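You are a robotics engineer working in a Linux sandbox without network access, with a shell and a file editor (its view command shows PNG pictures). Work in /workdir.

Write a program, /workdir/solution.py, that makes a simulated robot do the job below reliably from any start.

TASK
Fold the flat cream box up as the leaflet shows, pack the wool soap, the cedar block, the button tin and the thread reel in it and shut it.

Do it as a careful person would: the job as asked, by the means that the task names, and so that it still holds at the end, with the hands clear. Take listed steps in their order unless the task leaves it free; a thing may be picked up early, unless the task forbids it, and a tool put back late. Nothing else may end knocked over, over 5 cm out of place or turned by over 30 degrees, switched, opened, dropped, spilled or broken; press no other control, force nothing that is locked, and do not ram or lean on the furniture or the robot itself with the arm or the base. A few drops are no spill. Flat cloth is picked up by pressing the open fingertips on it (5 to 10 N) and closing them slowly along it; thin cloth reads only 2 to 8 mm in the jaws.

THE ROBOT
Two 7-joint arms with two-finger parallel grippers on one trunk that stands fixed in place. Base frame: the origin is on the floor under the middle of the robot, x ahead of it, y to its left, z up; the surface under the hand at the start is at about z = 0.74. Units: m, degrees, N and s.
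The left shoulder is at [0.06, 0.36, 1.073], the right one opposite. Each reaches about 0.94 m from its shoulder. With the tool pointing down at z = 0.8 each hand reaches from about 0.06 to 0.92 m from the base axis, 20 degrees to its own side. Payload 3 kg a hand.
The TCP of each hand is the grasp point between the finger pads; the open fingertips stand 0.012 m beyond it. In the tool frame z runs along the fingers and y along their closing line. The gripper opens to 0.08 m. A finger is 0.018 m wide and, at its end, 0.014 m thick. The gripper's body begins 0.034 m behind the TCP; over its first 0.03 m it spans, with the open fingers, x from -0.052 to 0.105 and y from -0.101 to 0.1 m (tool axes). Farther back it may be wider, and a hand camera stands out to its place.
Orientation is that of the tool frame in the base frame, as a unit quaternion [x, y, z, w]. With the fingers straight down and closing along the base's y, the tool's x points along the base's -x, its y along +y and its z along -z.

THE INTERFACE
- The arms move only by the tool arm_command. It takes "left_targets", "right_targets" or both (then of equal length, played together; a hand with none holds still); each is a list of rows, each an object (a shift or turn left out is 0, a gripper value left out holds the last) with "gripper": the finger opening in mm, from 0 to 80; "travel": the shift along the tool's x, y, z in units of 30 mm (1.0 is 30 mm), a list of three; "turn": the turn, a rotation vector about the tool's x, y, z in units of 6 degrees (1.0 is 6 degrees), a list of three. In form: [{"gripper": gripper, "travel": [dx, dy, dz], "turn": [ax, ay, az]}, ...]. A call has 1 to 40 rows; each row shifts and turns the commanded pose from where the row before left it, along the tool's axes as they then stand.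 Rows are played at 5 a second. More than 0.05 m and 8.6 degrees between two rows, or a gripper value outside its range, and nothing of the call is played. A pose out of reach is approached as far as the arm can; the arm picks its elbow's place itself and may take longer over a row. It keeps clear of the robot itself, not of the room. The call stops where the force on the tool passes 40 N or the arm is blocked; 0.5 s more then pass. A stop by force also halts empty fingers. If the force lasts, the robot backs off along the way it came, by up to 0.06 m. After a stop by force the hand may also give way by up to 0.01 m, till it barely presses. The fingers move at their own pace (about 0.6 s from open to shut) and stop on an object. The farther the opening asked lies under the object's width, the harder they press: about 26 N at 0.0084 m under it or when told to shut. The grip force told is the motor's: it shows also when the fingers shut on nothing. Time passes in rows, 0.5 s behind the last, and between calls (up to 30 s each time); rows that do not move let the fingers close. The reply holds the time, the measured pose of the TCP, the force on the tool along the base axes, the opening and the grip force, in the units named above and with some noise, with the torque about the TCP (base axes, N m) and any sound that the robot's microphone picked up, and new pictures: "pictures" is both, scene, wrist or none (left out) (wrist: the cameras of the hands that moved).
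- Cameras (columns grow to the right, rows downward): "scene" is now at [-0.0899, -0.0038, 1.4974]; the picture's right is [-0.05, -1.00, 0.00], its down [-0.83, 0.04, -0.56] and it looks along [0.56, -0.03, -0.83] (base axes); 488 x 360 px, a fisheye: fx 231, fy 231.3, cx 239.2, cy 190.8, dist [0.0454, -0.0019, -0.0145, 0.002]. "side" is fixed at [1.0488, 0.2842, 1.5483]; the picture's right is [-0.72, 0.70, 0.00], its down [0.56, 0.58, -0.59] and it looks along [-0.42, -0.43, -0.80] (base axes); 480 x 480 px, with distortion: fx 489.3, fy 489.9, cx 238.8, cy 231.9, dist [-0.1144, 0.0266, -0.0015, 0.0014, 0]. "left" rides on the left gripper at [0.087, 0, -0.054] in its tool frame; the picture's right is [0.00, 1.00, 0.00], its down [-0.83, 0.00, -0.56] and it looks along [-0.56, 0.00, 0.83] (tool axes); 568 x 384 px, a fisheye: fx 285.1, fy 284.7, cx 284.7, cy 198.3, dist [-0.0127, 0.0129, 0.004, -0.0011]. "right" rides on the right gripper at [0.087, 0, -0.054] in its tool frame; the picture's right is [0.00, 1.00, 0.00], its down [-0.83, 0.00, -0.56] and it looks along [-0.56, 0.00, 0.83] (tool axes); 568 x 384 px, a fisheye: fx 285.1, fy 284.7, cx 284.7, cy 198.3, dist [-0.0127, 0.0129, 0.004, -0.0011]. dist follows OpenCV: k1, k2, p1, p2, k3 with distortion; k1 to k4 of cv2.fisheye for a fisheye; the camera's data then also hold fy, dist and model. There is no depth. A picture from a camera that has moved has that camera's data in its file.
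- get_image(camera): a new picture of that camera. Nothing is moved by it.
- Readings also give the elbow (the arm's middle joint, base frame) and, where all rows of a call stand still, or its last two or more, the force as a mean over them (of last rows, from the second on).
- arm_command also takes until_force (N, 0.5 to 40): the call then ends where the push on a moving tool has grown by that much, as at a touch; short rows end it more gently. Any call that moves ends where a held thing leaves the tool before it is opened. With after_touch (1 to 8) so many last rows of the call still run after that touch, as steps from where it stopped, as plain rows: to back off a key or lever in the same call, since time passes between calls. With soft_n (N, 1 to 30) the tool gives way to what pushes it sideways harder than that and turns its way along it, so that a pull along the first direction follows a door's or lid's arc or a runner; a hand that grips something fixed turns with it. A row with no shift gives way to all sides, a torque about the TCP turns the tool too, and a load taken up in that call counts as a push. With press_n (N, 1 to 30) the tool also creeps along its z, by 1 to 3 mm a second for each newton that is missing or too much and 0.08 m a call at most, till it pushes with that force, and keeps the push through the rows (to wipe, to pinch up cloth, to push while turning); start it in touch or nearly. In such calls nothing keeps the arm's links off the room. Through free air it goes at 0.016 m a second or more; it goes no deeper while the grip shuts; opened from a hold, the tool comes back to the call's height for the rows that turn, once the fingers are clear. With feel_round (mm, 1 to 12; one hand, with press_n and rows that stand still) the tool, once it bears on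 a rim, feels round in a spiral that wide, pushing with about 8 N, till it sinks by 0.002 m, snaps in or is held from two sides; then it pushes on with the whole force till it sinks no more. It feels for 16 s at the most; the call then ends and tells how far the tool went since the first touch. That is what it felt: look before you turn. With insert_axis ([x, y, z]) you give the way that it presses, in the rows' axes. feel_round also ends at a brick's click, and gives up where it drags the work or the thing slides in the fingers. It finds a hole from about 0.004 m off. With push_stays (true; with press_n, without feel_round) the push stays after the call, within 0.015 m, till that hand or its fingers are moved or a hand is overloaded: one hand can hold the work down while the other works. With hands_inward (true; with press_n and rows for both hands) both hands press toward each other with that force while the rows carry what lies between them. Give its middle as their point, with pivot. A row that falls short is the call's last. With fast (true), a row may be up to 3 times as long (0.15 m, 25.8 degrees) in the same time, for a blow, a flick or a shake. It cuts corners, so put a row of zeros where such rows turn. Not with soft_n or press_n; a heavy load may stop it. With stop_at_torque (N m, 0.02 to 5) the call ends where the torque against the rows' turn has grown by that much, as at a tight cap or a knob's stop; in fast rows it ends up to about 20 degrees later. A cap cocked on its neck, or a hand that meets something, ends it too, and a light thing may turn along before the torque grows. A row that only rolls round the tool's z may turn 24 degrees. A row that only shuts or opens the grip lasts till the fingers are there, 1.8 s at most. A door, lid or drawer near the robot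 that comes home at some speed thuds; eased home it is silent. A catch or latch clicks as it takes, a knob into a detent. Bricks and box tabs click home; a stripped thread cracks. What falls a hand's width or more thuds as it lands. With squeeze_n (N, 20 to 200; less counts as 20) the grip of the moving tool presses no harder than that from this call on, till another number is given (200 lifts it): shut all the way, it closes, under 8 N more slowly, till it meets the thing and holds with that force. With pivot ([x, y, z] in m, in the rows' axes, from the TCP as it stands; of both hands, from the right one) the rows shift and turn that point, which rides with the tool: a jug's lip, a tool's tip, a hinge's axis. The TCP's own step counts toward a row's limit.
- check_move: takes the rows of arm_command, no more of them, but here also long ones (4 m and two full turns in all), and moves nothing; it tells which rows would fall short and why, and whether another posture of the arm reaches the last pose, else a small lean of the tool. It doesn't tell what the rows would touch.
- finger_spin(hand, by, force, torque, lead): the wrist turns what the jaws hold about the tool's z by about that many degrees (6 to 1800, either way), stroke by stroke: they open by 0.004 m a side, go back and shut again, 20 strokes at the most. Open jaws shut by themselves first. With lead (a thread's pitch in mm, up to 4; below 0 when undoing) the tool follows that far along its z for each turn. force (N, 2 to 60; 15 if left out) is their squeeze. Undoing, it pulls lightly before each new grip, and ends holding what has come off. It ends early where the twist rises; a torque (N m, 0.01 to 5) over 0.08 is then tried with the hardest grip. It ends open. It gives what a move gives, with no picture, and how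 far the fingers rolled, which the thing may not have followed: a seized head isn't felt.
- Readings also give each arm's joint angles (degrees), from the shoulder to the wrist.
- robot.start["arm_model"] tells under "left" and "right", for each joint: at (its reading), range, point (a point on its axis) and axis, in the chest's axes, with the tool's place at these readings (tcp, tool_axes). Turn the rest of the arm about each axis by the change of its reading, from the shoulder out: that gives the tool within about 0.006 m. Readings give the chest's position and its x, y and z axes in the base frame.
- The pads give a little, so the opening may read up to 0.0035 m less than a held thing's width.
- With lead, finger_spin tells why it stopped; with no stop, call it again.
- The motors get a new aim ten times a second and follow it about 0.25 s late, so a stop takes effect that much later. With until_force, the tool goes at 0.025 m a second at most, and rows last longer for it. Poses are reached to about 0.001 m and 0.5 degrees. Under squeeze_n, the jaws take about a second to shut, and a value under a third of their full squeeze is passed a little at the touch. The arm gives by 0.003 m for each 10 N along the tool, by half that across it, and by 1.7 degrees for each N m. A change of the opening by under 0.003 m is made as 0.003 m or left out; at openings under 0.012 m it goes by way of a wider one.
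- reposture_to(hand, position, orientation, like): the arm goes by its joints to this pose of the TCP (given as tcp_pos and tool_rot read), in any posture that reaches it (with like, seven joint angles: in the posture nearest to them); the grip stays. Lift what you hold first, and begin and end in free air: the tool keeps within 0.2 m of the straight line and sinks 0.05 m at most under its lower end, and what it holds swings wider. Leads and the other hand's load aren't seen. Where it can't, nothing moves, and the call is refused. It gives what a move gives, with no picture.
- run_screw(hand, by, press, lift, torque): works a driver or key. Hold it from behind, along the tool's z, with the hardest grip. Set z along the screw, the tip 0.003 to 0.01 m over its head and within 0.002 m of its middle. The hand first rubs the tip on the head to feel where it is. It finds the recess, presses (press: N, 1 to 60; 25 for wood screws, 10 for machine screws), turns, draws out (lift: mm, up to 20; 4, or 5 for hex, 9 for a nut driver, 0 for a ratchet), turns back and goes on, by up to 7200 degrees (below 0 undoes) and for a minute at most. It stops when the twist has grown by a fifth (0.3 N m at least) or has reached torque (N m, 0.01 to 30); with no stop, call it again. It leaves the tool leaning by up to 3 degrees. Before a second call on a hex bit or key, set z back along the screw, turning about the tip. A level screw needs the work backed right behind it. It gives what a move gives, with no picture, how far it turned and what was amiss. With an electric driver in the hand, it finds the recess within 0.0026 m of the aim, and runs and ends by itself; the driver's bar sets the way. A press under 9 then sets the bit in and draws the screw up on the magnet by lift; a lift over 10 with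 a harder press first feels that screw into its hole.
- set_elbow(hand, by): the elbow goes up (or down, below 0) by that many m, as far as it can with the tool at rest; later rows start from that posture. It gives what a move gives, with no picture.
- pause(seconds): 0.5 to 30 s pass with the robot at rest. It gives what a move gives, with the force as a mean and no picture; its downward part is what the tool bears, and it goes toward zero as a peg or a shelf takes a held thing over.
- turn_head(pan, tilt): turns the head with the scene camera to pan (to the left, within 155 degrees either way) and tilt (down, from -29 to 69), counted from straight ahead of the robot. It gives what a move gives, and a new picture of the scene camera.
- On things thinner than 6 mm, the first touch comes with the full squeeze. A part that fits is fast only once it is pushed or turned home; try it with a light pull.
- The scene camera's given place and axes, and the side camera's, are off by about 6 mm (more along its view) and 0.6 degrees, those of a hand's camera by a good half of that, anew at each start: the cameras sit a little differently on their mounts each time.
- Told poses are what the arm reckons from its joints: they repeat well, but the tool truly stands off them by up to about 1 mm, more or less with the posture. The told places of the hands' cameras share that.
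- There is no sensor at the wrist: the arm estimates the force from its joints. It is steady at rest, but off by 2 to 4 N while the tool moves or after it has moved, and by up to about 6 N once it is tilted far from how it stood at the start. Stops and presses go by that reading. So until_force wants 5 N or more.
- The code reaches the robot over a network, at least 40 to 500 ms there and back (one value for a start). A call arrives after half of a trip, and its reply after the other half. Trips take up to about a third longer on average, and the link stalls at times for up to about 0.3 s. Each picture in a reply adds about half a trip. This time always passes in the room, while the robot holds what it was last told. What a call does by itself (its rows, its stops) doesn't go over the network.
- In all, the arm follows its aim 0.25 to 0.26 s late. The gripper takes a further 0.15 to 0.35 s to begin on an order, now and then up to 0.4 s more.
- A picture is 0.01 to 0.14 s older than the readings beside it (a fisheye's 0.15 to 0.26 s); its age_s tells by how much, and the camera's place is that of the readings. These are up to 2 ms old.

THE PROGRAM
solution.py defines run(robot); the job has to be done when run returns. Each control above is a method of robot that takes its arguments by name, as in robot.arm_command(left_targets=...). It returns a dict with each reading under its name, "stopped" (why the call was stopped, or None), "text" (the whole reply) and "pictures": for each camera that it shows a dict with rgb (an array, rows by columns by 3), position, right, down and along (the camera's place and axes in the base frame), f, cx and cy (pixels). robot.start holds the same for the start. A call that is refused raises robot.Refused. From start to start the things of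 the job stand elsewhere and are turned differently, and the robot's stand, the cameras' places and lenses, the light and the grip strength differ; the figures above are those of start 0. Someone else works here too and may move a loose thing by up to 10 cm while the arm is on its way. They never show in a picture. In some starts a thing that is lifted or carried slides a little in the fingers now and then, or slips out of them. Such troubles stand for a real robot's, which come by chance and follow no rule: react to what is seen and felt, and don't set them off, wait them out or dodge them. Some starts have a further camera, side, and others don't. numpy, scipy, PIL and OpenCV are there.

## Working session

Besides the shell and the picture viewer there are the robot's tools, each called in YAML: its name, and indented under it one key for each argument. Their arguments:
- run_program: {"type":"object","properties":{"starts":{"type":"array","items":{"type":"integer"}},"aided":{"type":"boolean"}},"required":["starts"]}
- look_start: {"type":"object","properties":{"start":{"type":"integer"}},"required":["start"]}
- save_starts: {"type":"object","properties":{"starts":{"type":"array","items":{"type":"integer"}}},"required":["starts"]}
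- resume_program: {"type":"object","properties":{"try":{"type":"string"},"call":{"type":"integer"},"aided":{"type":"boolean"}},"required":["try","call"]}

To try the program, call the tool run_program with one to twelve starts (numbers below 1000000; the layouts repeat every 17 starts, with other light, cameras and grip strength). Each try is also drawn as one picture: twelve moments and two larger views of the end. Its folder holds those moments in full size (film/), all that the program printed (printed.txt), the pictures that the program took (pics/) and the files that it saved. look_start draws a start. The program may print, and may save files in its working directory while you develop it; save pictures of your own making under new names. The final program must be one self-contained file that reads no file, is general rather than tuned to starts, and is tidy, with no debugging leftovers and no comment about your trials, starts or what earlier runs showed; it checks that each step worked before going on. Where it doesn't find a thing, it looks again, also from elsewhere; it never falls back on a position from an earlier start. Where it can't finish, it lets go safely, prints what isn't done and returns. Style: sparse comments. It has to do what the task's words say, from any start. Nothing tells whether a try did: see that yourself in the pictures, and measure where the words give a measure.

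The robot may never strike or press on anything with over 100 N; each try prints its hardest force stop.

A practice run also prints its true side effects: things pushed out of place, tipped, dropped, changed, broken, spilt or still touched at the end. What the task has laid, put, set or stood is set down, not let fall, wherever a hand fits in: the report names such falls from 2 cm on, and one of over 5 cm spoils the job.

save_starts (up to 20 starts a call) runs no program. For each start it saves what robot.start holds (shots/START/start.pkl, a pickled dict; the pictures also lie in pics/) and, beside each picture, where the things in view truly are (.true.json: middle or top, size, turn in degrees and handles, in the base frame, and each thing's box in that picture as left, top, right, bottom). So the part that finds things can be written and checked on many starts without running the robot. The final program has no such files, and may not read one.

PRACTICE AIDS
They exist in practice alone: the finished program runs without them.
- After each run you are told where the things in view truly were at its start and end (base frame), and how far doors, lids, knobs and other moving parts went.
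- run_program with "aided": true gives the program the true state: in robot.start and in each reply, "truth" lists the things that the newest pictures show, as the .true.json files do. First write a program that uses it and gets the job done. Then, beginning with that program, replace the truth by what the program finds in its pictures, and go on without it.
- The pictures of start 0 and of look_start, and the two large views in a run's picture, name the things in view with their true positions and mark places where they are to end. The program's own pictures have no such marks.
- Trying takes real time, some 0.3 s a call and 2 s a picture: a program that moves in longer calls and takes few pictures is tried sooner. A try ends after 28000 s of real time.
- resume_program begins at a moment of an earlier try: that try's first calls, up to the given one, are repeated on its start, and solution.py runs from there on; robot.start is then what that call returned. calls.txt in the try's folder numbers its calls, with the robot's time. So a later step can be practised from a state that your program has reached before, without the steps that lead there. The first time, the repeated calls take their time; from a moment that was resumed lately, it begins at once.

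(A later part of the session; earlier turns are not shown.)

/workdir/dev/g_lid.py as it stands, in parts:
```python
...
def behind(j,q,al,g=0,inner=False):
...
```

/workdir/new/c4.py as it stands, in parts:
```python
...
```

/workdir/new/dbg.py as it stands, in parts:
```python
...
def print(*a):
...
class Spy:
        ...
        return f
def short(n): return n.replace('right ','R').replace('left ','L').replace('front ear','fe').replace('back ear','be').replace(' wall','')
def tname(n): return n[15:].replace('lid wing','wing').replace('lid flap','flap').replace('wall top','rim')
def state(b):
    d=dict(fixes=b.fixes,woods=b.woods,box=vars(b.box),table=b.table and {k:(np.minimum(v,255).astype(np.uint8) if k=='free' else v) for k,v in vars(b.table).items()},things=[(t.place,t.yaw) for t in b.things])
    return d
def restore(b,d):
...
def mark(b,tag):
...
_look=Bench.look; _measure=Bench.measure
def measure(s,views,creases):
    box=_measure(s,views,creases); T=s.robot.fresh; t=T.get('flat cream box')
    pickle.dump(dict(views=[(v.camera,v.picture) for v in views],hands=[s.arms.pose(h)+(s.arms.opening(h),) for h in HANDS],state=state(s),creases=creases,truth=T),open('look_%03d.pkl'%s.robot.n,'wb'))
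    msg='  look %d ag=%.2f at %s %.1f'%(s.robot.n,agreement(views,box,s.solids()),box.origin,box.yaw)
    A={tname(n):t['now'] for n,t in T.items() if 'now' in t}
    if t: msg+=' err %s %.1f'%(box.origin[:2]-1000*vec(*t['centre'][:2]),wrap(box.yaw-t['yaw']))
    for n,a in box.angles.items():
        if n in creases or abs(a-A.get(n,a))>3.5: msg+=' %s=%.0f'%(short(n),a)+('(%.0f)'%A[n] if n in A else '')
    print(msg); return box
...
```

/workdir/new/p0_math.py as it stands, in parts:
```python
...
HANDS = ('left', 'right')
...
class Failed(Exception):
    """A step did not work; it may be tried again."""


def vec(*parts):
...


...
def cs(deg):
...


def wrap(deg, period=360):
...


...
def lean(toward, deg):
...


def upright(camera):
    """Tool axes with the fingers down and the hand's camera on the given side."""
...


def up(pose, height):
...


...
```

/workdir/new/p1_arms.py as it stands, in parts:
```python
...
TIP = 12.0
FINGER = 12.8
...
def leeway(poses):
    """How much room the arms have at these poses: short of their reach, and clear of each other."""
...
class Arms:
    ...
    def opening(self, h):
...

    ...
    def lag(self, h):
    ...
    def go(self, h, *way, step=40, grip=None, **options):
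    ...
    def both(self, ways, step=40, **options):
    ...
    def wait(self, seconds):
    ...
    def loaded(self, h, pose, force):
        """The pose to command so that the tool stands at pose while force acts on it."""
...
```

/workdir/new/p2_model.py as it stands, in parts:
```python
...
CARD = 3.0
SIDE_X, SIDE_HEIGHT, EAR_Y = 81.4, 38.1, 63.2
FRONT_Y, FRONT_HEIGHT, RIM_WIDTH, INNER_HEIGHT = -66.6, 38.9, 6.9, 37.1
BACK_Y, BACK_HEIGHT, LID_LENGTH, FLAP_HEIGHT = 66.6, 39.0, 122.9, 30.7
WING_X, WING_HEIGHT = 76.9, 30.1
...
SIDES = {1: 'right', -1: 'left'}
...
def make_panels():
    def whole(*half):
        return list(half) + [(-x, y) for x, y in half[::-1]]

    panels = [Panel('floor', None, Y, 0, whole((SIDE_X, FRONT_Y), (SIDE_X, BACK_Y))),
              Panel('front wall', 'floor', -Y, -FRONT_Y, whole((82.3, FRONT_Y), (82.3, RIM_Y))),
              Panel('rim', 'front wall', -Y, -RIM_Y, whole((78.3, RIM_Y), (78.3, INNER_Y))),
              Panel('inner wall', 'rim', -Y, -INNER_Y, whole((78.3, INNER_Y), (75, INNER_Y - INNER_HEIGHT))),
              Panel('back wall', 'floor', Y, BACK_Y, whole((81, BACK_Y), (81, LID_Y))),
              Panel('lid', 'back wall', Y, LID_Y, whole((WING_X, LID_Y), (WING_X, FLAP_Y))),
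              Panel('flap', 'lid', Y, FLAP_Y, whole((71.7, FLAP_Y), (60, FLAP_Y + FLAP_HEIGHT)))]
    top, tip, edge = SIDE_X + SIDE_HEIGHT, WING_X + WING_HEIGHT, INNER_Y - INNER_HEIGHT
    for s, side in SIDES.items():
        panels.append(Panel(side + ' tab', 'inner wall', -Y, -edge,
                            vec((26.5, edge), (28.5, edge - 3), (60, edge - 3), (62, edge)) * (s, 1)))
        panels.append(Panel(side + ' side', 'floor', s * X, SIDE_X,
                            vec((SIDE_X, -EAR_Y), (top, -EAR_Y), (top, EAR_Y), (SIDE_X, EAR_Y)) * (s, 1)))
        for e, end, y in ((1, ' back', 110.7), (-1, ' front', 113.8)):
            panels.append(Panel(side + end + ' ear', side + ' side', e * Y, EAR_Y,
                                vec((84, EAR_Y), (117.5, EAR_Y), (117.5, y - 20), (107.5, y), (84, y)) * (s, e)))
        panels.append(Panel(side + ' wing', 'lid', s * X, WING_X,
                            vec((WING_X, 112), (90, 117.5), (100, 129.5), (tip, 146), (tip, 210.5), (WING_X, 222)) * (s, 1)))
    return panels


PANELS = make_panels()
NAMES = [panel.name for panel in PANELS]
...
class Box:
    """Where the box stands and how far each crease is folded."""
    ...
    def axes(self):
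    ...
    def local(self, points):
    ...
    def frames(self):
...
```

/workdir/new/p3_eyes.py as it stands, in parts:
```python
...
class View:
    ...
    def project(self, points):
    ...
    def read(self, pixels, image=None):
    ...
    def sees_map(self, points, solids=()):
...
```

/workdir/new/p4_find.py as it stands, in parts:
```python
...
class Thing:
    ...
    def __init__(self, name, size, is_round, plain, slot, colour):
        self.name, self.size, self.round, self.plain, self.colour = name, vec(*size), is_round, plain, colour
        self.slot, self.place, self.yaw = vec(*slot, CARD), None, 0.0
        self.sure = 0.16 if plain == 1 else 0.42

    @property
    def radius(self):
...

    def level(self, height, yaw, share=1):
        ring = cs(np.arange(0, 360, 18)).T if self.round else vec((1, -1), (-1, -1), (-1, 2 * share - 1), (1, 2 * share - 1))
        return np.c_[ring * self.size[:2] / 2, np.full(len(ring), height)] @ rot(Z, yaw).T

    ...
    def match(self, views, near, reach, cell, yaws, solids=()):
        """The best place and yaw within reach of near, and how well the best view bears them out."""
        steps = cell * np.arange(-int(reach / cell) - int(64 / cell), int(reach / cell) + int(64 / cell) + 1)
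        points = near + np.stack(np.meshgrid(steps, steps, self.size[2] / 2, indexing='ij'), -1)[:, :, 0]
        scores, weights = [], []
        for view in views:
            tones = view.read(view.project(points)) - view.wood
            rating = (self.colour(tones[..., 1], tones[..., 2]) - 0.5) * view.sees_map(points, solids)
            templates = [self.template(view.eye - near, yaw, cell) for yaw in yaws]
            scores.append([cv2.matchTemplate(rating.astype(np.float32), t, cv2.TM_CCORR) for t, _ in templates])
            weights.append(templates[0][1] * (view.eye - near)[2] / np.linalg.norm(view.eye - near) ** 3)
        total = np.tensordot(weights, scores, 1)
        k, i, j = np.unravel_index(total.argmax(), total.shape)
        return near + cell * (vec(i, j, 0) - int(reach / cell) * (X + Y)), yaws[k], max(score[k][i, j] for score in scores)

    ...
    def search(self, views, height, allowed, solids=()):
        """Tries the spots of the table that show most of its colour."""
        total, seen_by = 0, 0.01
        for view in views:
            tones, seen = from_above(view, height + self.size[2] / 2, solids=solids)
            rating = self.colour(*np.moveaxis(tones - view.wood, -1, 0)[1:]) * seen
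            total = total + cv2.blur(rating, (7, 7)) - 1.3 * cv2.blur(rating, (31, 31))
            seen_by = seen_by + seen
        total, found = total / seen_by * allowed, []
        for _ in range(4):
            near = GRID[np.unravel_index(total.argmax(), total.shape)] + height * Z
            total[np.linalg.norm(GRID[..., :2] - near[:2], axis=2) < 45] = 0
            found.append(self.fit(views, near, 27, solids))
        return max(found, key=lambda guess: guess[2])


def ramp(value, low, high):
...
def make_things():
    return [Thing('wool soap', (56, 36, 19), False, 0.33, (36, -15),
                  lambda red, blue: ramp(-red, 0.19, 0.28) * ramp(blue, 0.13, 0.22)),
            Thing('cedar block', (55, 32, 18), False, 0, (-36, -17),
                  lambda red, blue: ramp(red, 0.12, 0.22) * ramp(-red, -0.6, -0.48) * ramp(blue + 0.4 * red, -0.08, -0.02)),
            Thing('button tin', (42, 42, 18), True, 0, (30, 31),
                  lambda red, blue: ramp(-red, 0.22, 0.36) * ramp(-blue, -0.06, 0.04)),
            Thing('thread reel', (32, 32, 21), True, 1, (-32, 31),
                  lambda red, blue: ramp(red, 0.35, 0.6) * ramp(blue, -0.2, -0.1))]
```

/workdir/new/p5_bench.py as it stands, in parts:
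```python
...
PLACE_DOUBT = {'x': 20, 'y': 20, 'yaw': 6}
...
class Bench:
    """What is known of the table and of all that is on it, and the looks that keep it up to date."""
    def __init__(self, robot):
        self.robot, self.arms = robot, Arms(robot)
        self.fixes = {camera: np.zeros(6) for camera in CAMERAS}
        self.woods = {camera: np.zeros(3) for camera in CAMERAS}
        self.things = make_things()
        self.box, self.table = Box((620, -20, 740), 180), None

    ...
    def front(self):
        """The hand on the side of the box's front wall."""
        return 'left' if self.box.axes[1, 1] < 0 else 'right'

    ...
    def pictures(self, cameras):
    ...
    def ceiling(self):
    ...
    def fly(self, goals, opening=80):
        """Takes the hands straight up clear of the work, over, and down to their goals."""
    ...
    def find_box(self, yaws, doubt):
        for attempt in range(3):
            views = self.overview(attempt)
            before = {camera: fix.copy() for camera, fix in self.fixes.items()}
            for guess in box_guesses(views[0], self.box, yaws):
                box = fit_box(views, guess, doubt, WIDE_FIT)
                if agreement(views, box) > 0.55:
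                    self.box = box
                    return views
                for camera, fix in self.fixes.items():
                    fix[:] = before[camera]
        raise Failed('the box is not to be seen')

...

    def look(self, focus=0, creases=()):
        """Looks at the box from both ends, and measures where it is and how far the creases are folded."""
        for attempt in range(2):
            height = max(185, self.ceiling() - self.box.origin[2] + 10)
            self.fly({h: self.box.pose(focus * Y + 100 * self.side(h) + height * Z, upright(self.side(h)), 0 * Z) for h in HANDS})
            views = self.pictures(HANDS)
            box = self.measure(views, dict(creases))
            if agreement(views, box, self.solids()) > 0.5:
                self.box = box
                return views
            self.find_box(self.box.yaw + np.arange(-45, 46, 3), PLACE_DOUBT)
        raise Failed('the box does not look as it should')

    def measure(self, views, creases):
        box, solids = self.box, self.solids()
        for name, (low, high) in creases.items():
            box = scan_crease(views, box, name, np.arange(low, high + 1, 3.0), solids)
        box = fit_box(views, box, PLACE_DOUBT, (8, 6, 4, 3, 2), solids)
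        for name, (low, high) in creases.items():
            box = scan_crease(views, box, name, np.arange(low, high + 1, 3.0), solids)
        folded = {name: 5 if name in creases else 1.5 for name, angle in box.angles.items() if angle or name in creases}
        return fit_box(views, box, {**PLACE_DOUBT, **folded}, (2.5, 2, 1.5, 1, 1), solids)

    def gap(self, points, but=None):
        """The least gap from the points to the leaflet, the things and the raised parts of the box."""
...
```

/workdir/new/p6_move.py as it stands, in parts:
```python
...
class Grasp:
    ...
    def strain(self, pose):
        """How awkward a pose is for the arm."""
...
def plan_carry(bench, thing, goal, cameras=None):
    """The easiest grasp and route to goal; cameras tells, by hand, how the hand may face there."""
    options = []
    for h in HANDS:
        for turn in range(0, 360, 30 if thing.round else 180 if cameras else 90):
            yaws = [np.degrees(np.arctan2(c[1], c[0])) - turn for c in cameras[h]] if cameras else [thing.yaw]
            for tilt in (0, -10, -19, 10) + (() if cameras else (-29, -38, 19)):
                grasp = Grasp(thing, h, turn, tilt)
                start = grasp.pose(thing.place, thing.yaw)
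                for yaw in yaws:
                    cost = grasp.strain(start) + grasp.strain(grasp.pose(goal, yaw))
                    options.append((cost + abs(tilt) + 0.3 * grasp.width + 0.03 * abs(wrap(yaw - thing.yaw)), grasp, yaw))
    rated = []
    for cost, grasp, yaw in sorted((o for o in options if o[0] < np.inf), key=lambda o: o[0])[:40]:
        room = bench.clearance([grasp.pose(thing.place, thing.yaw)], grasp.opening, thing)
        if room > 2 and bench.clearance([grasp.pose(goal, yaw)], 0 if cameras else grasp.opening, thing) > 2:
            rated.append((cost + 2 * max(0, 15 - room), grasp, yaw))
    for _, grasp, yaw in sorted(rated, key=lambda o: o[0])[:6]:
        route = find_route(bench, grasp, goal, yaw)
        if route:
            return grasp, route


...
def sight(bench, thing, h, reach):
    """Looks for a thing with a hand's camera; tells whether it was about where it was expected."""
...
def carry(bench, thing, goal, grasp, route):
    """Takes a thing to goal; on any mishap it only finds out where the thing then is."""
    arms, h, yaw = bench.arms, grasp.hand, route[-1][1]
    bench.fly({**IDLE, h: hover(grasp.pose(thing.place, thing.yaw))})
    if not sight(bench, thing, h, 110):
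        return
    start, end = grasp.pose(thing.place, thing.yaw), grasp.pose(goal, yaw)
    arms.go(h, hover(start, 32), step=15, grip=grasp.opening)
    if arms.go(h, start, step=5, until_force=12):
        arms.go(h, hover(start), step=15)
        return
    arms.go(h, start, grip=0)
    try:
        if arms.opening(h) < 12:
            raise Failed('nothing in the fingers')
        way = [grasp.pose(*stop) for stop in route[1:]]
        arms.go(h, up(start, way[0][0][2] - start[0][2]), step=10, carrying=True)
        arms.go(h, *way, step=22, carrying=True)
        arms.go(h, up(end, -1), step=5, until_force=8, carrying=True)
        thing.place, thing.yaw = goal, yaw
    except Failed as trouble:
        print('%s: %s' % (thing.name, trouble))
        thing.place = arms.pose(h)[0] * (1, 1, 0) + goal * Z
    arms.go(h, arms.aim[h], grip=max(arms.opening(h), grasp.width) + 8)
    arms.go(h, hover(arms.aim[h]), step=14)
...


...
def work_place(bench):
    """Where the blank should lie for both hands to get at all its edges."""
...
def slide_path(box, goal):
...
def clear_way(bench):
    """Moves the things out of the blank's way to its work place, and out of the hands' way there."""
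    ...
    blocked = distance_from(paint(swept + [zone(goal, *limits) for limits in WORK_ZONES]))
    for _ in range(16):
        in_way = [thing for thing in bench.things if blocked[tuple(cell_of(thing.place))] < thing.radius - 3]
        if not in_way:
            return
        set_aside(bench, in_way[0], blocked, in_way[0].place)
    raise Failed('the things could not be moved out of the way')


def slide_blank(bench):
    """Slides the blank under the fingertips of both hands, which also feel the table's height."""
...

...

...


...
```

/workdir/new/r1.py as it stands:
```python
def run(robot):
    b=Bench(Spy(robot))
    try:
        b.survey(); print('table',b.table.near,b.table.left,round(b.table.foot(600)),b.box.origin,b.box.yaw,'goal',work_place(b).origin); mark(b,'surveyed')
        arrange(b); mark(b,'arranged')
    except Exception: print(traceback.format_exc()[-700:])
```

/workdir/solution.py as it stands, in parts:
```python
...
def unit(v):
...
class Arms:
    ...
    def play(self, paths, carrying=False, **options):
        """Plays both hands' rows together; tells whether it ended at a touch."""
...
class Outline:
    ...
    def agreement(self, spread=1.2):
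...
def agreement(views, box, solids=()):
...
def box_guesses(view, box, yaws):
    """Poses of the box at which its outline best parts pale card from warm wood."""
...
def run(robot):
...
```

```bash
cd /workdir; cat $(ls -dt runs/*|head -1)/log.txt
```

```text
table 336.0 100.0 -391 [ 632.2 -127.2  740.6] 159.3788610226685 goal [570.   15.  740.6]
## surveyed call 22 t 29.9
  carry 30 button tin right turn 270 tilt 0 lift 11 2 [410. -63.] -> [380. -64.] off [28.  0.] err (array([ 1., -1.]), 0, 0)
  carry 38 button tin right turn 270 tilt 0 lift 11 2 [408. -64.] -> [380. -64.] off [28. -1.] err (array([ 1., -2.]), 0, 0)
  carry 46 button tin right turn 270 tilt 0 lift 11 2 [408. -65.] -> [380. -64.] off [28.  0.] err (array([ 1., -1.]), 0, 0)
  carry 54 button tin right turn 270 tilt 0 lift 11 2 [408. -64.] -> [380. -64.] off [28.  0.] err (array([ 1., -1.]), 0, 0)
  carry 62 button tin right turn 270 tilt 0 lift 11 2 [408. -64.] -> [380. -64.] off [28.  0.] err (array([ 1., -1.]), 0, 0)
  carry 70 button tin right turn 270 tilt 0 lift 11 2 [408. -64.] -> [380. -64.] off [28.  0.] err (array([ 1., -1.]), 0, 0)
  carry 78 button tin right turn 270 tilt 0 lift 11 2 [408. -64.] -> [380. -64.] off [28.  0.] err (array([ 1., -1.]), 0, 0)
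  carry 86 button tin right turn 270 tilt 0 lift 11 2 [408. -64.] -> [380. -64.] off [28.  0.] err (array([ 1., -1.]), 0, 0)
  carry 94 button tin right turn 270 tilt 0 lift 11 2 [408. -64.] -> [380. -64.] off [28.  0.] err (array([ 1., -1.]), 0, 0)
  carry 102 button tin right turn 270 tilt 0 lift 11 2 [408. -64.] -> [380. -64.] off [28.  0.] err (array([ 1., -1.]), 0, 0)
  carry 110 button tin right turn 270 tilt 0 lift 11 2 [408. -64.] -> [380. -64.] off [28.  0.] err (array([ 1., -1.]), 0, 0)
  carry 118 button tin right turn 270 tilt 0 lift 11 2 [408. -64.] -> [380. -64.] off [28.  0.] err (array([ 1., -1.]), 0, 0)
  carry 126 button tin right turn 270 tilt 0 lift 11 2 [408. -64.] -> [380. -64.] off [28.  0.] err (array([ 1., -1.]), 0, 0)
  carry 134 button tin right turn 270 tilt 0 lift 11 2 [408. -64.] -> [380. -64.] off [28.  0.] err (array([ 1., -1.]), 0, 0)
  carry 142 button tin right turn 270 tilt 0 lift 11 2 [408. -64.] -> [380. -64.] off [28. -1.] err (array([ 1., -2.]), 0, 0)
  carry 150 button tin right turn 270 tilt 0 lift 11 2 [408. -65.] -> [380. -64.] off [28. -1.] err (array([ 1., -2.]), 0, 0)
Traceback (most recent call last):
  File "solution.py", line 1098, in run
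    arrange(b); mark(b,'arranged')
    ~~~~~~~^^^
  File "solution.py", line 1042, in arrange
    clear_way(bench)
    ~~~~~~~~~^^^^^^^
  File "solution.py", line 1020, in clear_way
    raise Failed('the things could not be moved out of the way')
<run_path>.Failed: the things could not be moved out of the way
```

```bash
cd /workdir; sed -n 22,32p runs/085_start9/calls.txt | cut -c1-300; wc -l solution.py new/p*.py
```

```text
22 30.5 s get_image
23 35.6 s arm_command
24 35.8 s get_image
25 37.3 s arm_command
26 40.2 s arm_command
27 41.4 s turn_head
28 41.7 s get_image
29 42.0 s get_image
30 42.4 s get_image
31 45.8 s arm_command
32 46.0 s get_image
  1099 solution.py
    62 new/p0_math.py
   169 new/p1_arms.py
   129 new/p2_model.py
   164 new/p3_eyes.py
   191 new/p4_find.py
   143 new/p5_bench.py
   194 new/p6_move.py
  2151 total
```

```bash
cd /workdir; ls runs/085_start9/pics | head -40 | tr '\n' ' '; cp runs/085_start9/pics/$(ls runs/085_start9/pics | grep -E "^024.*png" | head -1) view/m.png
```

```text
000_left.json 000_left.png 000_right.json 000_right.png 000_scene.json 000_scene.png 000_side.json 000_side.png 002_scene.json 002_scene.png 003_scene.json 003_scene.png 004_left.json 004_left.png 005_right.json 005_right.png 008_left.json 008_left.png 009_right.json 009_right.png 012_left.json 012_left.png 013_right.json 013_right.png 015_left.json 015_left.png 016_right.json 016_right.png 020_left.json 020_left.png 021_right.json 021_right.png 024_left.json 024_left.png 025_right.json 025_right.png 028_right.json 028_right.png 031_scene.json 031_scene.png 
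```

View /workdir/view/m.png

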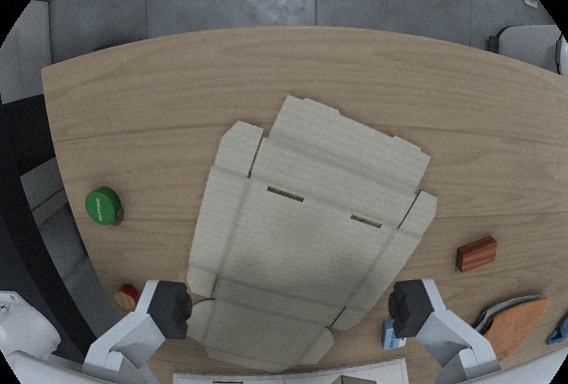

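View /workdir/runs/085_start9/pics/028_right.png

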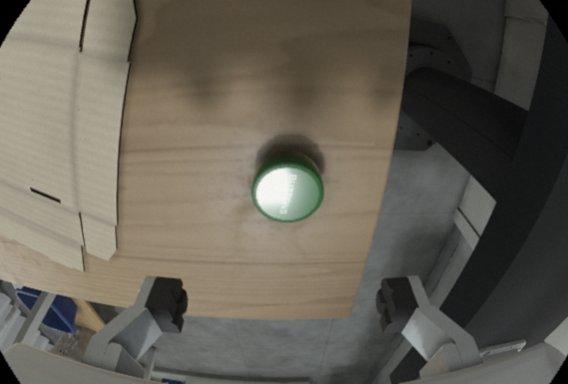

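```bash
cd /workdir/new; python3 - <<'E'
s=open('p4_find.py').read()
s=s.replace('''            tones = view.read(view.project(points)) - view.wood
            rating = (self.colour(tones[..., 1], tones[..., 2]) - 0.5) * view.sees_map(points, solids)
''','''            tones = view.read(view.project(points))
            glare = ramp(tones[..., 0], 5.3, 5.45)
            rating = np.maximum(self.rate(tones - view.wood), glare / 2) - 0.5
            rating *= view.sees_map(points, solids)
''').replace("rating = self.colour(*np.moveaxis(tones - view.wood, -1, 0)[1:]) * seen","rating = self.rate(tones - view.wood) * seen")
s=s.replace('''    def level(self''','''    def rate(self, tones):
        return self.colour(tones[..., 1], tones[..., 2])

    def level(self''')
s=s.replace("ramp(-red, 0.22, 0.36) * ramp(-blue, -0.06, 0.04)","ramp(-red, 0.15, 0.25) * ramp(-red - blue, 0.15, 0.3)")
s=s.replace("        self.sure = 0.16 if plain == 1 else 0.42\n","        self.sure = 0.16 if plain == 1 else 0.42\n        self.snags = []\n")
open('p4_find.py','w').write(s)
s=open('p6_move.py').read()
s=s.replace('''                for yaw in yaws:
                    cost = grasp.strain(start) + grasp.strain(grasp.pose(goal, yaw))
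                    options.append((cost + abs(tilt) + 0.3 * grasp.width + 0.03 * abs(wrap(yaw - thing.yaw)), grasp, yaw))
''','''                cost = grasp.strain(start) + abs(tilt) + 0.3 * grasp.width
                cost += 12 * sum(start[1][:, 0] @ camera > 0.8 for camera in thing.snags)
                options += [(cost + grasp.strain(grasp.pose(goal, yaw)) + 0.03 * abs(wrap(yaw - thing.yaw)), grasp, yaw)
                            for yaw in yaws]
''')
s=s.replace('''    if not sight(bench, thing, h, 110):
        return
''','''    thing.snags.append(arms.aim[h][1][:, 0])
    if not sight(bench, thing, h, 110):
        return
''').replace('''        thing.place, thing.yaw = goal, yaw
''','''        thing.place, thing.yaw, thing.snags = goal, yaw, []
''')
open('p6_move.py','w').write(s)
E
python3 c4.py 083_start9 084_start15 | grep -v soap | cut -c1-200
cat > p7_fold.py <<'E'
# ---------------------------------------------------------------- folding

def wall_point(angle, radius):
    """(outward, up) of a point on the outer face of a panel folded up from the table."""
    c, s = cs(angle)
    return vec(radius * c + CARD / 2 * s, radius * s + CARD / 2 * (1 - c))


def outer_corner(R, direction, opening=0, x=0):
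    """The tool point at the outer edge of the fingertip that lies toward direction."""
    return vec(x, (FINGER + opening / 2) * np.sign(R[:, 1] @ direction), TIP)


def toward_robot(box):
    return -X * np.sign(box.axes[0, 0])


def come_down(bench, h, pose, opening):
    """Brings a hand from its own end of the box to just above pose."""
    arms = bench.arms
    arms.go(h, (pose[0] + bench.box.axes @ (20 * bench.side(h)) + 110 * Z, pose[1]), up(pose, 60), grip=opening)
    if arms.go(h, up(pose, 8), step=5, until_force=12):
        raise Failed('something is in the way')


def pin(bench, h, x, y, tilt, opening=80, force=26, against=0 * X):
    """Holds the card down with a leaning hand's fingertips."""
    arms, box, side = bench.arms, bench.box, bench.side(h)
    pose = box.pose(vec(x, y, CARD), lean(side, tilt) @ upright(side), vec(8, 0, TIP))
    come_down(bench, h, pose, opening)
    arms.go(h, arms.loaded(h, pose, force * Z), arms.loaded(h, pose, force * Z + box.axes @ against), step=5)
    if arms.force(h)[2] < 0.4 * force:
        raise Failed('the card is not under the fingers')


class Fold:
    """Folds a flat panel up: a finger's side lifts its edge by friction, then pushes it over from behind."""

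    def __init__(self, bench, h, name, length, camera, places, leans=(14, 20), opening=0):
        self.bench, self.arms, self.box, self.hand = bench, bench.arms, bench.box, h
        panel = PANELS[NAMES.index(name)]
        self.hinge, self.out, self.length = panel.hinge * (1, 1, 0), panel.out, length
        self.camera, self.places, self.leans, self.opening = camera, places, leans, opening
        self.corner = outer_corner(upright(camera), -self.out, opening, 8)
        self.shift = 0

    def pose(self, grip, point, tilt):
        tilt = min(tilt, 0.4 * tilt) if self.opening else tilt
        R = lean(self.out, tilt) @ lean(self.camera, self.leans[grip]) @ upright(self.camera)
        return self.box.pose(self.hinge + self.places[grip] + (point[0] + self.shift) * self.out + point[1] * Z, R, self.corner)

    def on_edge(self, grip, angle, tilt, push, drop=0, down=0):
        point = wall_point(angle, self.length) - drop * cs(90 - tilt)
        force = self.box.axes @ (vec(self.out, Z).T @ cs(angle)) * push + down * Z
        return self.arms.loaded(self.hand, self.pose(grip, point, tilt), force)

    def key_poses(self):
        return [self.pose(0, (self.length + 8, 0), -3), self.pose(0, (self.length + 4, 22), 6),
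                self.pose(1, (self.length + 2, 20), 10), self.pose(1, wall_point(150, 0.72 * self.length), 0)]

    def feel_edge(self, pushes):
        arms, h = self.arms, self.hand
        start = self.pose(0, (self.length + 4, 0), -3)
        come_down(self.bench, h, start, self.opening)
        arms.go(h, up(start, 2), arms.loaded(h, start, 3 * Z), step=5)
        for push in pushes:
            arms.go(h, self.on_edge(0, 0, -3, push, down=3), step=3)
            p, R = arms.pose(h)
            off = (self.box.local(p + R @ self.corner) - self.hinge) @ self.out - self.shift - self.length
            self.shift += off
            if push == pushes[-1] and off > -0.8:
                return
        raise Failed('the edge is not where it was seen')

    def lift(self, push):
        """Tells whether the edge stayed on the finger."""
        arms, h = self.arms, self.hand
        self.feel_edge((7, push, push, push))
        arms.go(h, *[self.on_edge(0, angle, np.interp(angle, [8, 42], [-3, 8]), push) for angle in range(4, 47, 6)])
        held = arms.lag(h) @ self.box.axes @ self.out > 1
        print('   lift %.1f shift %.1f' % (arms.lag(h) @ self.box.axes @ self.out, self.shift))
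        arms.go(h, self.pose(0, (self.length + 4, 22), 5), self.pose(1, (self.length + 6, 14), 0))
        return held

    def push_over(self, start, top, dwell):
        arms, h, length = self.arms, self.hand, self.length
        x, z = wall_point(start, length)
        drop = np.clip(z - 1, 0, 0.36 * length)
        way = [self.pose(1, (x + 6, z - drop), 0)]
        if np.linalg.norm(way[0][0] - arms.aim[h][0]) > 25:
            come_down(self.bench, h, way[0], self.opening)
        for angle in np.arange(start, min(85, top), 7):
            way.append(self.on_edge(1, angle, np.interp(angle, [20, 45, 60, 90], [0, 10, 10, 0]),
                                    np.interp(angle, [35, 70], [9, 0]), np.interp(angle, [45, 75], [drop, 0.28 * length])))
        for angle in np.linspace(min(92, top), top, int(max(top - 92, 0) / 8) + 2):
            force = self.box.axes @ (vec(self.out, Z).T @ cs(angle - 90)) * np.interp(angle, [92, 140], [4, 8])
            way.append(arms.loaded(h, self.pose(1, wall_point(angle, 0.72 * length), 0), force))
        arms.go(h, *way, step=8)
        arms.wait(dwell)
        back = [self.pose(1, wall_point(angle, 0.72 * length), 0) for angle in np.linspace(top, 60, 6)]
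        arms.go(h, *back, self.pose(1, (0.8 * length, 55), 0))


def ease_off(bench):
    """Takes the weight off the fingers before the hands go anywhere."""
    arms = bench.arms
    arms.aim = {h: arms.pose(h) if np.linalg.norm(arms.lag(h)) > 2 else arms.aim[h] for h in HANDS}
    arms.both({h: [up(arms.aim[h], 4)] for h in HANDS})


def persist(bench, what, focus, creases, done, action, tries=7):
    """Repeats an action till a look at the box shows that it has worked."""
    for attempt in range(tries + 1):
        if attempt or focus != bench.focus:
            bench.look(focus, creases if attempt else ())
        if done(bench.box.angles):
            return
        if attempt < tries:
            try:
                action(attempt)
            except Failed as trouble:
                print('%s: %s' % (what, trouble))
            ease_off(bench)
    raise Failed(what + ' did not work')


def fold_panel(bench, name, focus, stances, goal, top=160, dwell=10, push=12):
    """stances gives the choice of (fold, pinning hand, where it pins, its opening)."""
    def room(stance):
        fold, holder, (x, y), _ = stance
        side = bench.side(holder)
        pinned = bench.box.pose(vec(x, y, CARD), lean(side, 21) @ upright(side))
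        return min(leeway({fold.hand: pose, holder: pinned}) for pose in fold.key_poses())

    def action(attempt):
        fold, holder, (x, y), opening = max(stances(), key=room)
        angle = bench.box.angles[name]
        pin(bench, holder, x, y, 21, opening, 28, -4.5 * fold.out)
        if angle > 9 or fold.lift(push + min(attempt, 3)):
            fold.push_over(angle if angle > 9 else 17, top + 4 * (angle > goal - 15), dwell)

    persist(bench, 'folding the ' + name, focus, {name: (0, 108)}, lambda angles: angles[name] > goal, action)


def fold_sides(bench):
    for s, side in SIDES.items():
        def stances():
            return [(Fold(bench, h, side + ' side', SIDE_HEIGHT, bench.side(h), (12 * bench.side(h), 42 * bench.side(h))),
                     holder, (-14 * s, 50 * bench.side(holder)[1]), 80) for h, holder in (HANDS, HANDS[::-1])]

        fold_panel(bench, side + ' side', 0, stances, 82)


def sweep_ear(bench, h, s, top=155):
    """A fingertip swings the ear at this hand's end of a side wall round into the box."""
    arms, box, end = bench.arms, bench.box, bench.side(h)
    c, n = cs(box.angles[SIDES[s] + ' side'])
    along, inward = vec(s * c, 0, n), vec(-s * n, 0, c)

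    def pose(angle, gap=0, height=None):
        ear, face = vec(end, inward).T @ cs(angle), vec(end, inward).T @ cs(angle + 90)
        radius = np.interp(angle, [-40, 0, 55, 90, 150], [24, 35, 35, 28, 30])
        radius -= vec(12, 8.5, 0) * np.clip(2 * face, -1, 1) @ ear
        point = s * SIDE_X * X + EAR_Y * end + 14 * along + radius * ear - (1.5 + gap + np.abs(face) @ (12, 8.5, 0)) * face
        point[2] = height or np.interp(angle, [40, 115], [8, 15])
        return box.pose(point, lean(s * X, np.interp(angle, [40, 80], [9, 0])) @ lean(end, 10) @ upright(end))

    come_down(bench, h, pose(-45, 6), 0)
    arms.go(h, pose(-45, 6), *map(pose, np.linspace(-35, top, 15)), step=12)
    arms.wait(3)
    arms.go(h, *map(pose, np.linspace(top, 60, 5)), pose(60, height=65))


def straighten(bench, h, s):
    """Nudges a side wall upright."""
    end = bench.side(h)
    R, corner = lean(end, 10) @ upright(end), outer_corner(upright(end), -s * X, x=8)
    way = [(97, 60), (97, 29), (86, 29), (81, 29), (81, 29), (92, 29), (92, 60)]
    bench.arms.go(h, *[bench.box.pose(vec(s * x, 35 * end[1], z), R, corner) for x, z in way], step=12)


def fold_ears(bench):
    for end, h, holder, hold in ((' back ear', bench.back, bench.front, (-58, 14, 70)),
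                                 (' front ear', bench.front, bench.back, (130, 12, 80))):
        def action(attempt):
            pin(bench, holder, 0, *hold, force=20)
            for s, side in SIDES.items():
                if bench.box.angles[side + end] < 80:
                    sweep_ear(bench, h, s, 155 + 3 * min(attempt, 2))
                    if h == bench.front:
                        straighten(bench, h, s)

        creases = {side + end: (0, 120) for side in SIDES.values()}
        persist(bench, 'folding the ears', 0, {**{side + ' side': (72, 100) for side in SIDES.values()}, **creases},
                lambda angles: min(angles[name] for name in creases) >= 80, action, 4)


class Front:
    """Raises the front wall by its far edge and rolls the inner wall over the ears into its slots."""

    LENGTH = FRONT_HEIGHT + RIM_WIDTH + INNER_HEIGHT
    OPENING = 44
    BEND = ((-132.2, 42.4, 0), (-121.6, 49.8, 0), (-106.9, 55.6, 0), (-98, 60.9, 0), (-86.6, 64.9, 3),
            (-75.3, 67, 6), (-65.6, 66.9, 6), (-55.6, 64.9, 5), (-48.5, 61.4, 4))
    ROLL = ((-51, 54, -92), (-46, 47, -85), (-43, 41, -80), (-42, 33, -76), (-42, 26, -73), (-42, 19, -70),
            (-42, 13, -70), (-42, 8, -70), (-47, 8, -69), (-52, 8, -68), (-57, 8, -67), (-60, 8, -65),
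            (-50, 8, -75), (-25, 8, -85))

    def __init__(self, bench):
        self.bench, self.arms, self.box, self.hand = bench, bench.arms, bench.box, bench.front
        self.R, self.shift = upright(toward_robot(self.box)), 1.7

    def pose(self, y, z, tilt=0, opening=OPENING):
        return self.box.pose(vec(0, y, z), lean(-Y, tilt) @ self.R, outer_corner(self.R, Y, opening)) + (opening,)

    def on_edge(self, angle, tilt, push, down=0, drop=0):
        x, z = wall_point(angle, self.LENGTH)
        force = self.box.axes @ (vec(-Y, Z).T @ cs(angle)) * push + down * Z
        return self.arms.loaded(self.hand, self.pose(FRONT_Y - x - self.shift, z - drop, tilt), force)

    def edge(self):
        R, t = self.box.frames()[NAMES.index('inner wall')]
        return self.box.local(R @ vec(0, FRONT_Y - self.LENGTH, 0) + t)[1:]

    def lift(self):
        arms, h = self.arms, self.hand
        start = self.pose(FRONT_Y - self.LENGTH - 5, 0, -3)
        come_down(self.bench, h, start, self.OPENING)
        arms.go(h, up(start, 2), arms.loaded(h, start, 3 * Z), step=5)
        for _ in range(3):
            arms.go(h, self.on_edge(0, -3, 7, down=3), step=3)
            p, R = arms.pose(h)
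            edge = self.box.local(p + R @ outer_corner(self.R, Y, arms.opening(h)))[1]
            off = FRONT_Y - self.LENGTH - self.shift - edge
            self.shift += off
            if off > -0.8:
                break
        print('   front shift %.1f' % self.shift)
        arms.go(h, *[self.on_edge(angle, np.interp(angle, [5, 40], [-3, 10]), np.interp(angle, [20, 45], [7, 5]))
                     for angle in range(4, 45, 5)])
        arms.go(h, self.pose(-155, 45, 3))

    def bend(self):
        arms, h, (y, z) = self.arms, self.hand, self.edge()
        start, angle = self.pose(y - 6, max(z - 5, 0.5)), np.degrees(np.arctan2(z, FRONT_Y - y))
        come_down(self.bench, h, start, self.OPENING)
        arms.go(h, start, *[self.on_edge(a, 0, 5, drop=5) for a in np.linspace(max(angle, 4), max(angle, 27), 4)], step=8)
        arms.go(h, *[self.pose(*point) for point in self.BEND], step=5)

    def roll(self):
        arms, h = self.arms, self.hand
        for inner, z, outer in self.ROLL:
            arms.go(h, self.pose(inner + FINGER, z, 0, inner - outer), step=4)
        arms.go(h, up(arms.aim[h], 62), step=10)

    def press(self):
        arms, h, rim = self.arms, self.hand, self.box.pose(vec(0, -63, 43), self.R)
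        come_down(self.bench, h, up(rim, 3), 0)
        for force in (6, 12, 18):
            arms.go(h, arms.loaded(h, rim, force * Z), step=3)
            if 'click' in arms.reply['text']:
                return


def fold_front(bench):
    def action(attempt):
        arms, front, holder = bench.arms, Front(bench), bench.back
        if bench.box.angles['front wall'] > 75:
            return front.press()
        pin(bench, holder, 0, 52, 24, 0, 24)
        if front.edge()[1] < 5:
            return front.lift()
        front.bend()
        p, R = arms.pose(holder)
        arms.go(holder, *[(p + bench.box.axes @ step, R) for step in ((0, 0, 4), (0, 35, 8), (0, 70, 70))], step=20)
        front.roll()
        front.press()

    def rolled(angles):
        return angles['front wall'] > 84 and angles['front wall'] + angles['rim'] + angles['inner wall'] > 262

    persist(bench, 'rolling the front wall', -30, FRONT_CREASES, rolled, action, 8)


def fold_wings(bench):
    for s, side in SIDES.items():
        def stances():
            return [(Fold(bench, bench.back, side + ' wing', WING_HEIGHT, Y, (187 * Y, 200 * Y)), bench.front, (-14 * s, 126), 80)]

        fold_panel(bench, side + ' wing', 150, stances, 90)


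def fold_flap(bench):
    """The flap is left well short of square, so that it springs against the front wall when tucked in."""
    def stances():
        near = toward_robot(bench.box)
        fold = Fold(bench, bench.back, 'flap', FLAP_HEIGHT, near, (54 * near, 54 * near), (12, 12), 70)
        return [(fold, bench.front, (-14 * near[0], 148), 50)]

    fold_panel(bench, 'flap', 150, stances, 44, 96, 0.5, 14)


FRONT_CREASES = {'front wall': (0, 93), 'rim': (0, 100), 'inner wall': (0, 110)}
E
python3 - <<'E'
s=open('/workdir/new/p5_bench.py').read()
s=s.replace("self.box, self.table = Box((620, -20, 740), 180), None","self.box, self.table, self.focus = Box((620, -20, 740), 180), None, None")
s=s.replace("""                self.box = box
                return views
            self.find_box""","""                self.box, self.focus = box, focus
                return views
            self.find_box""")
open('/workdir/new/p5_bench.py','w').write(s)
E
./mk p[0-6]_*.py dbg.py r1.py
```

```text
083_start9 [ 1.16 -0.29  1.2 ] 0.37
  cedar block [0. 0.] 3 q=0.83 0.7s | [1. 0.] -5 q=0.82 [0. 0.] -3 q=0.84 [-2. -2.] 10 q=0.73 | false: [0.   0.14 0.14 0.17]
  button tin [ 1. -2.] -0 q=0.92 0.2s | [ 2. -1.] -0 q=0.92 [ 2. -1.] -0 q=0.92 [ 1. -1.] -0 q=0.54 | false: [0.   0.17 0.1  0.12]
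  thread reel [4. 1.] -0 q=0.37 0.2s | [-1. -1.] -0 q=0.53 [ 0. -3.] -0 q=0.55 [ 0. -2.] -0 q=0.50 | false: [0.   0.06 0.02 0.38]
084_start15 [-0.6   0.82 -0.45] 0.29
  cedar block [-2.  2.] -178 q=0.84 0.7s | [-4.  2.] 2 q=0.82 [-2.  2.] 4 q=0.82 [-5. -3.] 4 q=0.38 | false: [0.04 0.12 0.13 0.16]
  button tin [ 0. -1.] 0 q=0.93 0.2s | [1. 0.] 0 q=0.92 [-1.  0.] 0 q=0.56 [1. 0.] 0 q=0.92 | false: [0.   0.15 0.1  0.11]
  thread reel [ 0. -1.] -0 q=0.48 0.2s | [-1.  1.] -0 q=0.56 [5. 3.] -0 q=0.46 [3. 0.] -0 q=0.32 | false: [0.   0.08 0.   0.04]
```

run_program:
  starts: [9]
  aided: true

```text
start 9: the program ran to its end; ended at 121 s after 85 calls; force stops 0; side effects: none; picture: runs/086_start9/film.png
truly, at the start (base frame, m): flat cream box middle [0.631, -0.127, 0.741], turned 159.0 degrees; wool soap middle [0.77, -0.28, 0.749], turned 99.0 degrees; flat cream box inside top [0.631, -0.128, 0.743], turned 159.0 degrees; cedar block middle [0.855, -0.137, 0.749], turned 16.0 degrees; button tin middle [0.407, -0.063, 0.749], turned 78.0 degrees; thread reel middle [0.393, -0.203, 0.75], turned 90.0 degrees; box leaflet middle [0.619, -0.488, 0.873], turned -172.0 degrees; flat cream box lid flap middle [0.545, -0.355, 0.741], turned to 0.0 degrees (shut 90.0, open 0.0); flat cream box lid middle [0.572, -0.283, 0.741], turned to -0.0 degrees (shut 90.0, open 0.0); flat cream box right lid wing middle [0.486, -0.253, 0.741], turned to 0.0 degrees (shut 90.0, open 0.0); flat cream box right front ear middle [0.568, -0.009, 0.741], turned to -0.0 degrees (shut 90.0, open 0.0); flat cream box left lid wing middle [0.657, -0.318, 0.741], turned to 0.0 degrees (shut 90.0, open 0.0); flat cream box inner wall middle [0.678, -0.003, 0.741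], turned to 0.0 degrees (shut 90.0, open 0.0); flat cream box back wall middle [0.601, -0.207, 0.741], turned to -0.0 degrees (shut 90.0, open 0.0); flat cream box wall top middle [0.67, -0.024, 0.741], turned to -0.0 degrees (shut 90.0, open 0.0); flat cream box right back ear middle [0.507, -0.171, 0.741], turned to 0.0 degrees (shut 90.0, open 0.0)
truly, at the end (base frame, m): flat cream box middle [0.578, 0.014, 0.742], turned 178.0 degrees; wool soap middle [0.77, -0.28, 0.749], turned 99.0 degrees; flat cream box inside top [0.577, 0.012, 0.743], turned 178.0 degrees; cedar block middle [0.855, -0.137, 0.749], turned 16.0 degrees; button tin middle [0.38, -0.063, 0.749], turned 78.0 degrees; thread reel middle [0.383, -0.203, 0.75], turned 90.0 degrees; flat cream box lid middle [0.571, -0.153, 0.741], turned to 0.0 degrees (shut 90.0, open 0.0); flat cream box front wall middle [0.581, 0.1, 0.742], turned to 0.0 degrees (shut 90.0, open 0.0); flat cream box wall top middle [0.582, 0.123, 0.742], turned to -0.0 degrees (shut 90.0, open 0.0); flat cream box back wall middle [0.574, -0.072, 0.742], turned to -0.0 degrees (shut 90.0, open 0.0); flat cream box lid flap middle [0.568, -0.23, 0.742], turned to 0.0 degrees (shut 90.0, open 0.0); flat cream box right lid wing middle [0.479, -0.152, 0.742], turned to 0.1 degrees (shut 90.0, open 0.0); flat cream box inner wall middle [0.583, 0.146, 0.742], turned to -0.0 degrees (shut 90.0, open 0.0); flat cream box left lid wing middle [0.662, -0.159, 0.742], turned to 0.1 degrees (shut 90.0, open 0.0); flat cream box right side middle [0.476, 0.018, 0.742], turned to 0.0 degrees (shut 90.0, open 0.0); flat cream box right front ear middle [0.48, 0.105, 0.742], turned to 0.1 degrees (shut 90.0, open 0.0)
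truly, parts that move: flat cream box lid flap turns from 90 (shut) to 0 (open) degrees: 0 at the start, 0 to 0 on the way, 0 at the end; flat cream box lid turns from 90 (shut) to 0 (open) degrees: -0 at the start, -0 to -0 on the way, 0 at the end; flat cream box right lid wing turns from 90 (shut) to 0 (open) degrees: 0 at the start, 0 to 0.1 on the way, 0.1 at the end; flat cream box right front ear turns from 90 (shut) to 0 (open) degrees: -0 at the start, -0 to 0.1 on the way, 0.1 at the end; flat cream box left lid wing turns from 90 (shut) to 0 (open) degrees: 0 at the start, 0 to 0.1 on the way, 0.1 at the end; flat cream box inner wall turns from 90 (shut) to 0 (open) degrees: 0 at the start, 0 to 0 on the way, -0 at the end; flat cream box back wall turns from 90 (shut) to 0 (open) degrees: -0 at the start, -0 to -0 on the way, -0 at the end; flat cream box wall top turns from 90 (shut) to 0 (open) degrees: -0 at the start, -0 to -0 on the way, -0 at the end
```

```bash
cd /workdir; cat $(ls -dt runs/*|head -1)/log.txt
```

```text
table 336.0 100.0 -390 [ 632.2 -127.2  740.6] 159.38648873336032 goal [570.   15.  740.6]
## surveyed call 22 t 29.9
  carry 34 button tin right turn 270 tilt 0 lift 11 2 [410. -63.] -> [380. -64.] off [0. 0.] err (array([ 0., -1.]), 0, 0)
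  carry 47 thread reel right turn 270 tilt 0 lift 11 2 [ 396. -203.] -> [ 384. -204.] off [-1.  0.] err (array([ 0., -1.]), 0, 0)
  look 51 ag=0.89 at [ 632.4 -127.1  740.6] 159.3 err [ 1.4 -0.1] 0.3
touch [(np.float64(0.39999999999997726), array([-1.7,  1.2, 11.1])), (np.float64(-0.10000000000002274), array([-3. , -3.2, 15.9]))]
  look 59 ag=0.07 at [574.4  12.7 740.6] 179.0 err [-28.6  14.7] 7.0
  look 67 ag=0.89 at [603.9  -2.5 740.6] 172.1 err [ 0.9 -0.5] 0.1
  look 70 ag=0.89 at [603.7  -2.3 740.6] 172.1 err [ 0.7 -0.3] 0.1
touch [(np.float64(0.09999999999990905), array([-3.2,  4.2, 12.6])), (np.float64(-1.1368683772161603e-13), array([-2.9, -4.2, 16.8]))]
  look 78 ag=0.89 at [585.2  11.9 740.6] 176.2 err [ 1.2 -0.1] 0.2
  look 81 ag=0.88 at [585.3  12.  740.6] 176.2 err [ 1.3 -0. ] 0.2
touch [(np.float64(-1.1368683772161603e-13), array([-2.3,  2.9, 11.9])), (np.float64(-0.20000000000004547), array([-4.6, -2. , 16.4]))]
Traceback (most recent call last):
  File "solution.py", line 1106, in run
    arrange(b); mark(b,'arranged')
    ~~~~~~~^^^
  File "solution.py", line 1058, in arrange
    raise Failed('the blank does not slide to its work place')
<run_path>.Failed: the blank does not slide to its work place
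```

```bash
cd /workdir/new; python3 - <<'E'
s=open('p5_bench.py').read()
a=s.index("    def look(self"); b=s.index("        for name, (low, high) in creases.items():")
s=s[:a]+'''    def look(self, focus=0, creases=()):
        """Looks at the box from both ends, and measures where it is and how far the creases are folded."""
        def guesses():
            yield self.box
            for view in views:
                yield box_guesses(view, self.box, yaws)[0]

        yaws = self.box.yaw + np.arange(-45, 46, 3)
        for attempt in range(2):
            if attempt:
                self.find_box(yaws, PLACE_DOUBT)
            middle = focus * Y + max(185, self.ceiling() - self.box.origin[2] + 10) * Z
            self.fly({h: self.box.pose(middle + 100 * self.side(h), upright(self.side(h)), 0 * Z) for h in HANDS})
            views = self.pictures(HANDS)
            for guess in guesses():
                box = self.measure(views, guess, dict(creases))
                if agreement(views, box, self.solids()) > 0.55:
                    self.box, self.focus = box, focus
                    return views
        raise Failed('the box does not look as it should')

    def measure(self, views, box, creases):
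        solids = self.solids()
'''+s[b:]
open('p5_bench.py','w').write(s)
s=open('p6_move.py').read()
a=s.index("def slide_blank")
s=s[:a]+'''def slide_blank(bench, goal):
    """Slides the blank under the fingertips of both hands, which also feel the table's height."""
    arms, force = bench.arms, 18
    spots = {bench.front: vec(0, -40, CARD), bench.back: vec(0, 160, CARD)}

    def press(h, box):
        return box.pose(spots[h], upright(bench.side(h)))

    bench.fly({h: up(press(h, bench.box), 25) for h in HANDS})
    arms.both({h: [arms.loaded(h, press(h, bench.box), force * Z)] * 3 for h in HANDS}, step=5)
    height = np.mean([arms.pose(h)[0][2] for h in HANDS]) - TIP - CARD
    bench.box.origin[2] = goal.origin[2] = np.clip(height, bench.box.origin[2] - 2, bench.box.origin[2] + 2)
    path = slide_path(bench.box, goal)
    drag = {h: 0.4 * force * unit(press(h, bench.box)[0] - press(h, goal)[0]) for h in HANDS}
    arms.play({h: [arms.loaded(h, press(h, box), force * Z + drag[h]) for box in path] for h in HANDS})
    arms.both({h: [up(press(h, goal), 4)] for h in HANDS}, step=5)
    bench.box = goal


def arrange(bench):
    clear_way(bench)
    for _ in range(9):
        bench.look(55)
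        goal = work_place(bench)
        if clear_way(bench):
            continue
        off = np.abs(goal.origin - bench.box.origin)
        if off[0] < 8 and off[1] < 5 and abs(goal.yaw - bench.box.yaw) < 3:
            return
        slide_blank(bench, goal)
    raise Failed('the blank does not slide to its work place')


'''
s=s.replace('''    for _ in range(16):
        in_way''','''    for moves in range(16):
        in_way''').replace('''        if not in_way:
            return
''','''        if not in_way:
            return moves
''')
open('p6_move.py','w').write(s)
s=open('dbg.py').read()
s=s.replace("def measure(s,views,creases):\n    box=_measure(s,views,creases)","def measure(s,views,guess,creases):\n    box=_measure(s,views,guess,creases)")
s=s.replace("d=dict(fixes","d=dict(model=b.arms.model,focus=b.focus,fixes")
s+='''
def drive(robot,stages,saved=None,n=0,first=None,last=None):
    r=Spy(robot)
    if saved:
        import zlib
        d=pickle.loads(zlib.decompress(base64.b64decode(saved))); r.n=n; r.start=dict(r.pause(seconds=0.5),arm_model=d['model'])
    b=Bench(r)
    if saved: restore(b,d); b.focus=d['focus']
    names=[f.__name__ for f in stages]
    try:
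        for f in stages[names.index(first) if first else 0:names.index(last)+1 if last else None]:
            f(b); mark(b,f.__name__)
    except Exception: print(traceback.format_exc()[-600:])
    return b
'''
open('dbg.py','w').write(s)
E
cat > bld <<'E'
#!/usr/bin/env python3
# bld [last]  |  bld RUN CALL first [last]
import sys,glob,zlib,base64,os,py_compile
os.chdir('/workdir/new'); a=sys.argv[1:]
s=''.join(open(f).read() for f in sorted(glob.glob('p[0-9]_*.py'))+['dbg.py']+glob.glob('extra.py'))
if len(a)>=3:
    f=glob.glob(f'/workdir/runs/{a[0]}_*/state_{a[1]}.pkl')[0]
    s+='SAVED=%r\ndef run(robot): drive(robot,STAGES,SAVED,%s,%r,%r)\n'%(base64.b64encode(zlib.compress(open(f,'rb').read())).decode(),a[1],a[2],a[3] if len(a)>3 else None)
else: s+='def run(robot): drive(robot,STAGES,last=%r)\n'%(a[0] if a else None)
open('../solution.py','w').write(s); py_compile.compile('../solution.py',doraise=True)
E
cat > lg <<'E'
#!/bin/bash
# lg [n runs] [grep]
cd /workdir; for d in $(ls -dt runs/*|head -${1:-1}|tac); do echo "=== $d"; grep -E "${2:-.}" $d/log.txt | cut -c1-${3:-200}; done; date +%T
E
chmod +x bld lg; echo "STAGES=[Bench.survey,arrange,fold_sides,fold_ears,fold_front,fold_wings,fold_flap]" > extra.py; ./bld
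```

```text
(no output)
```

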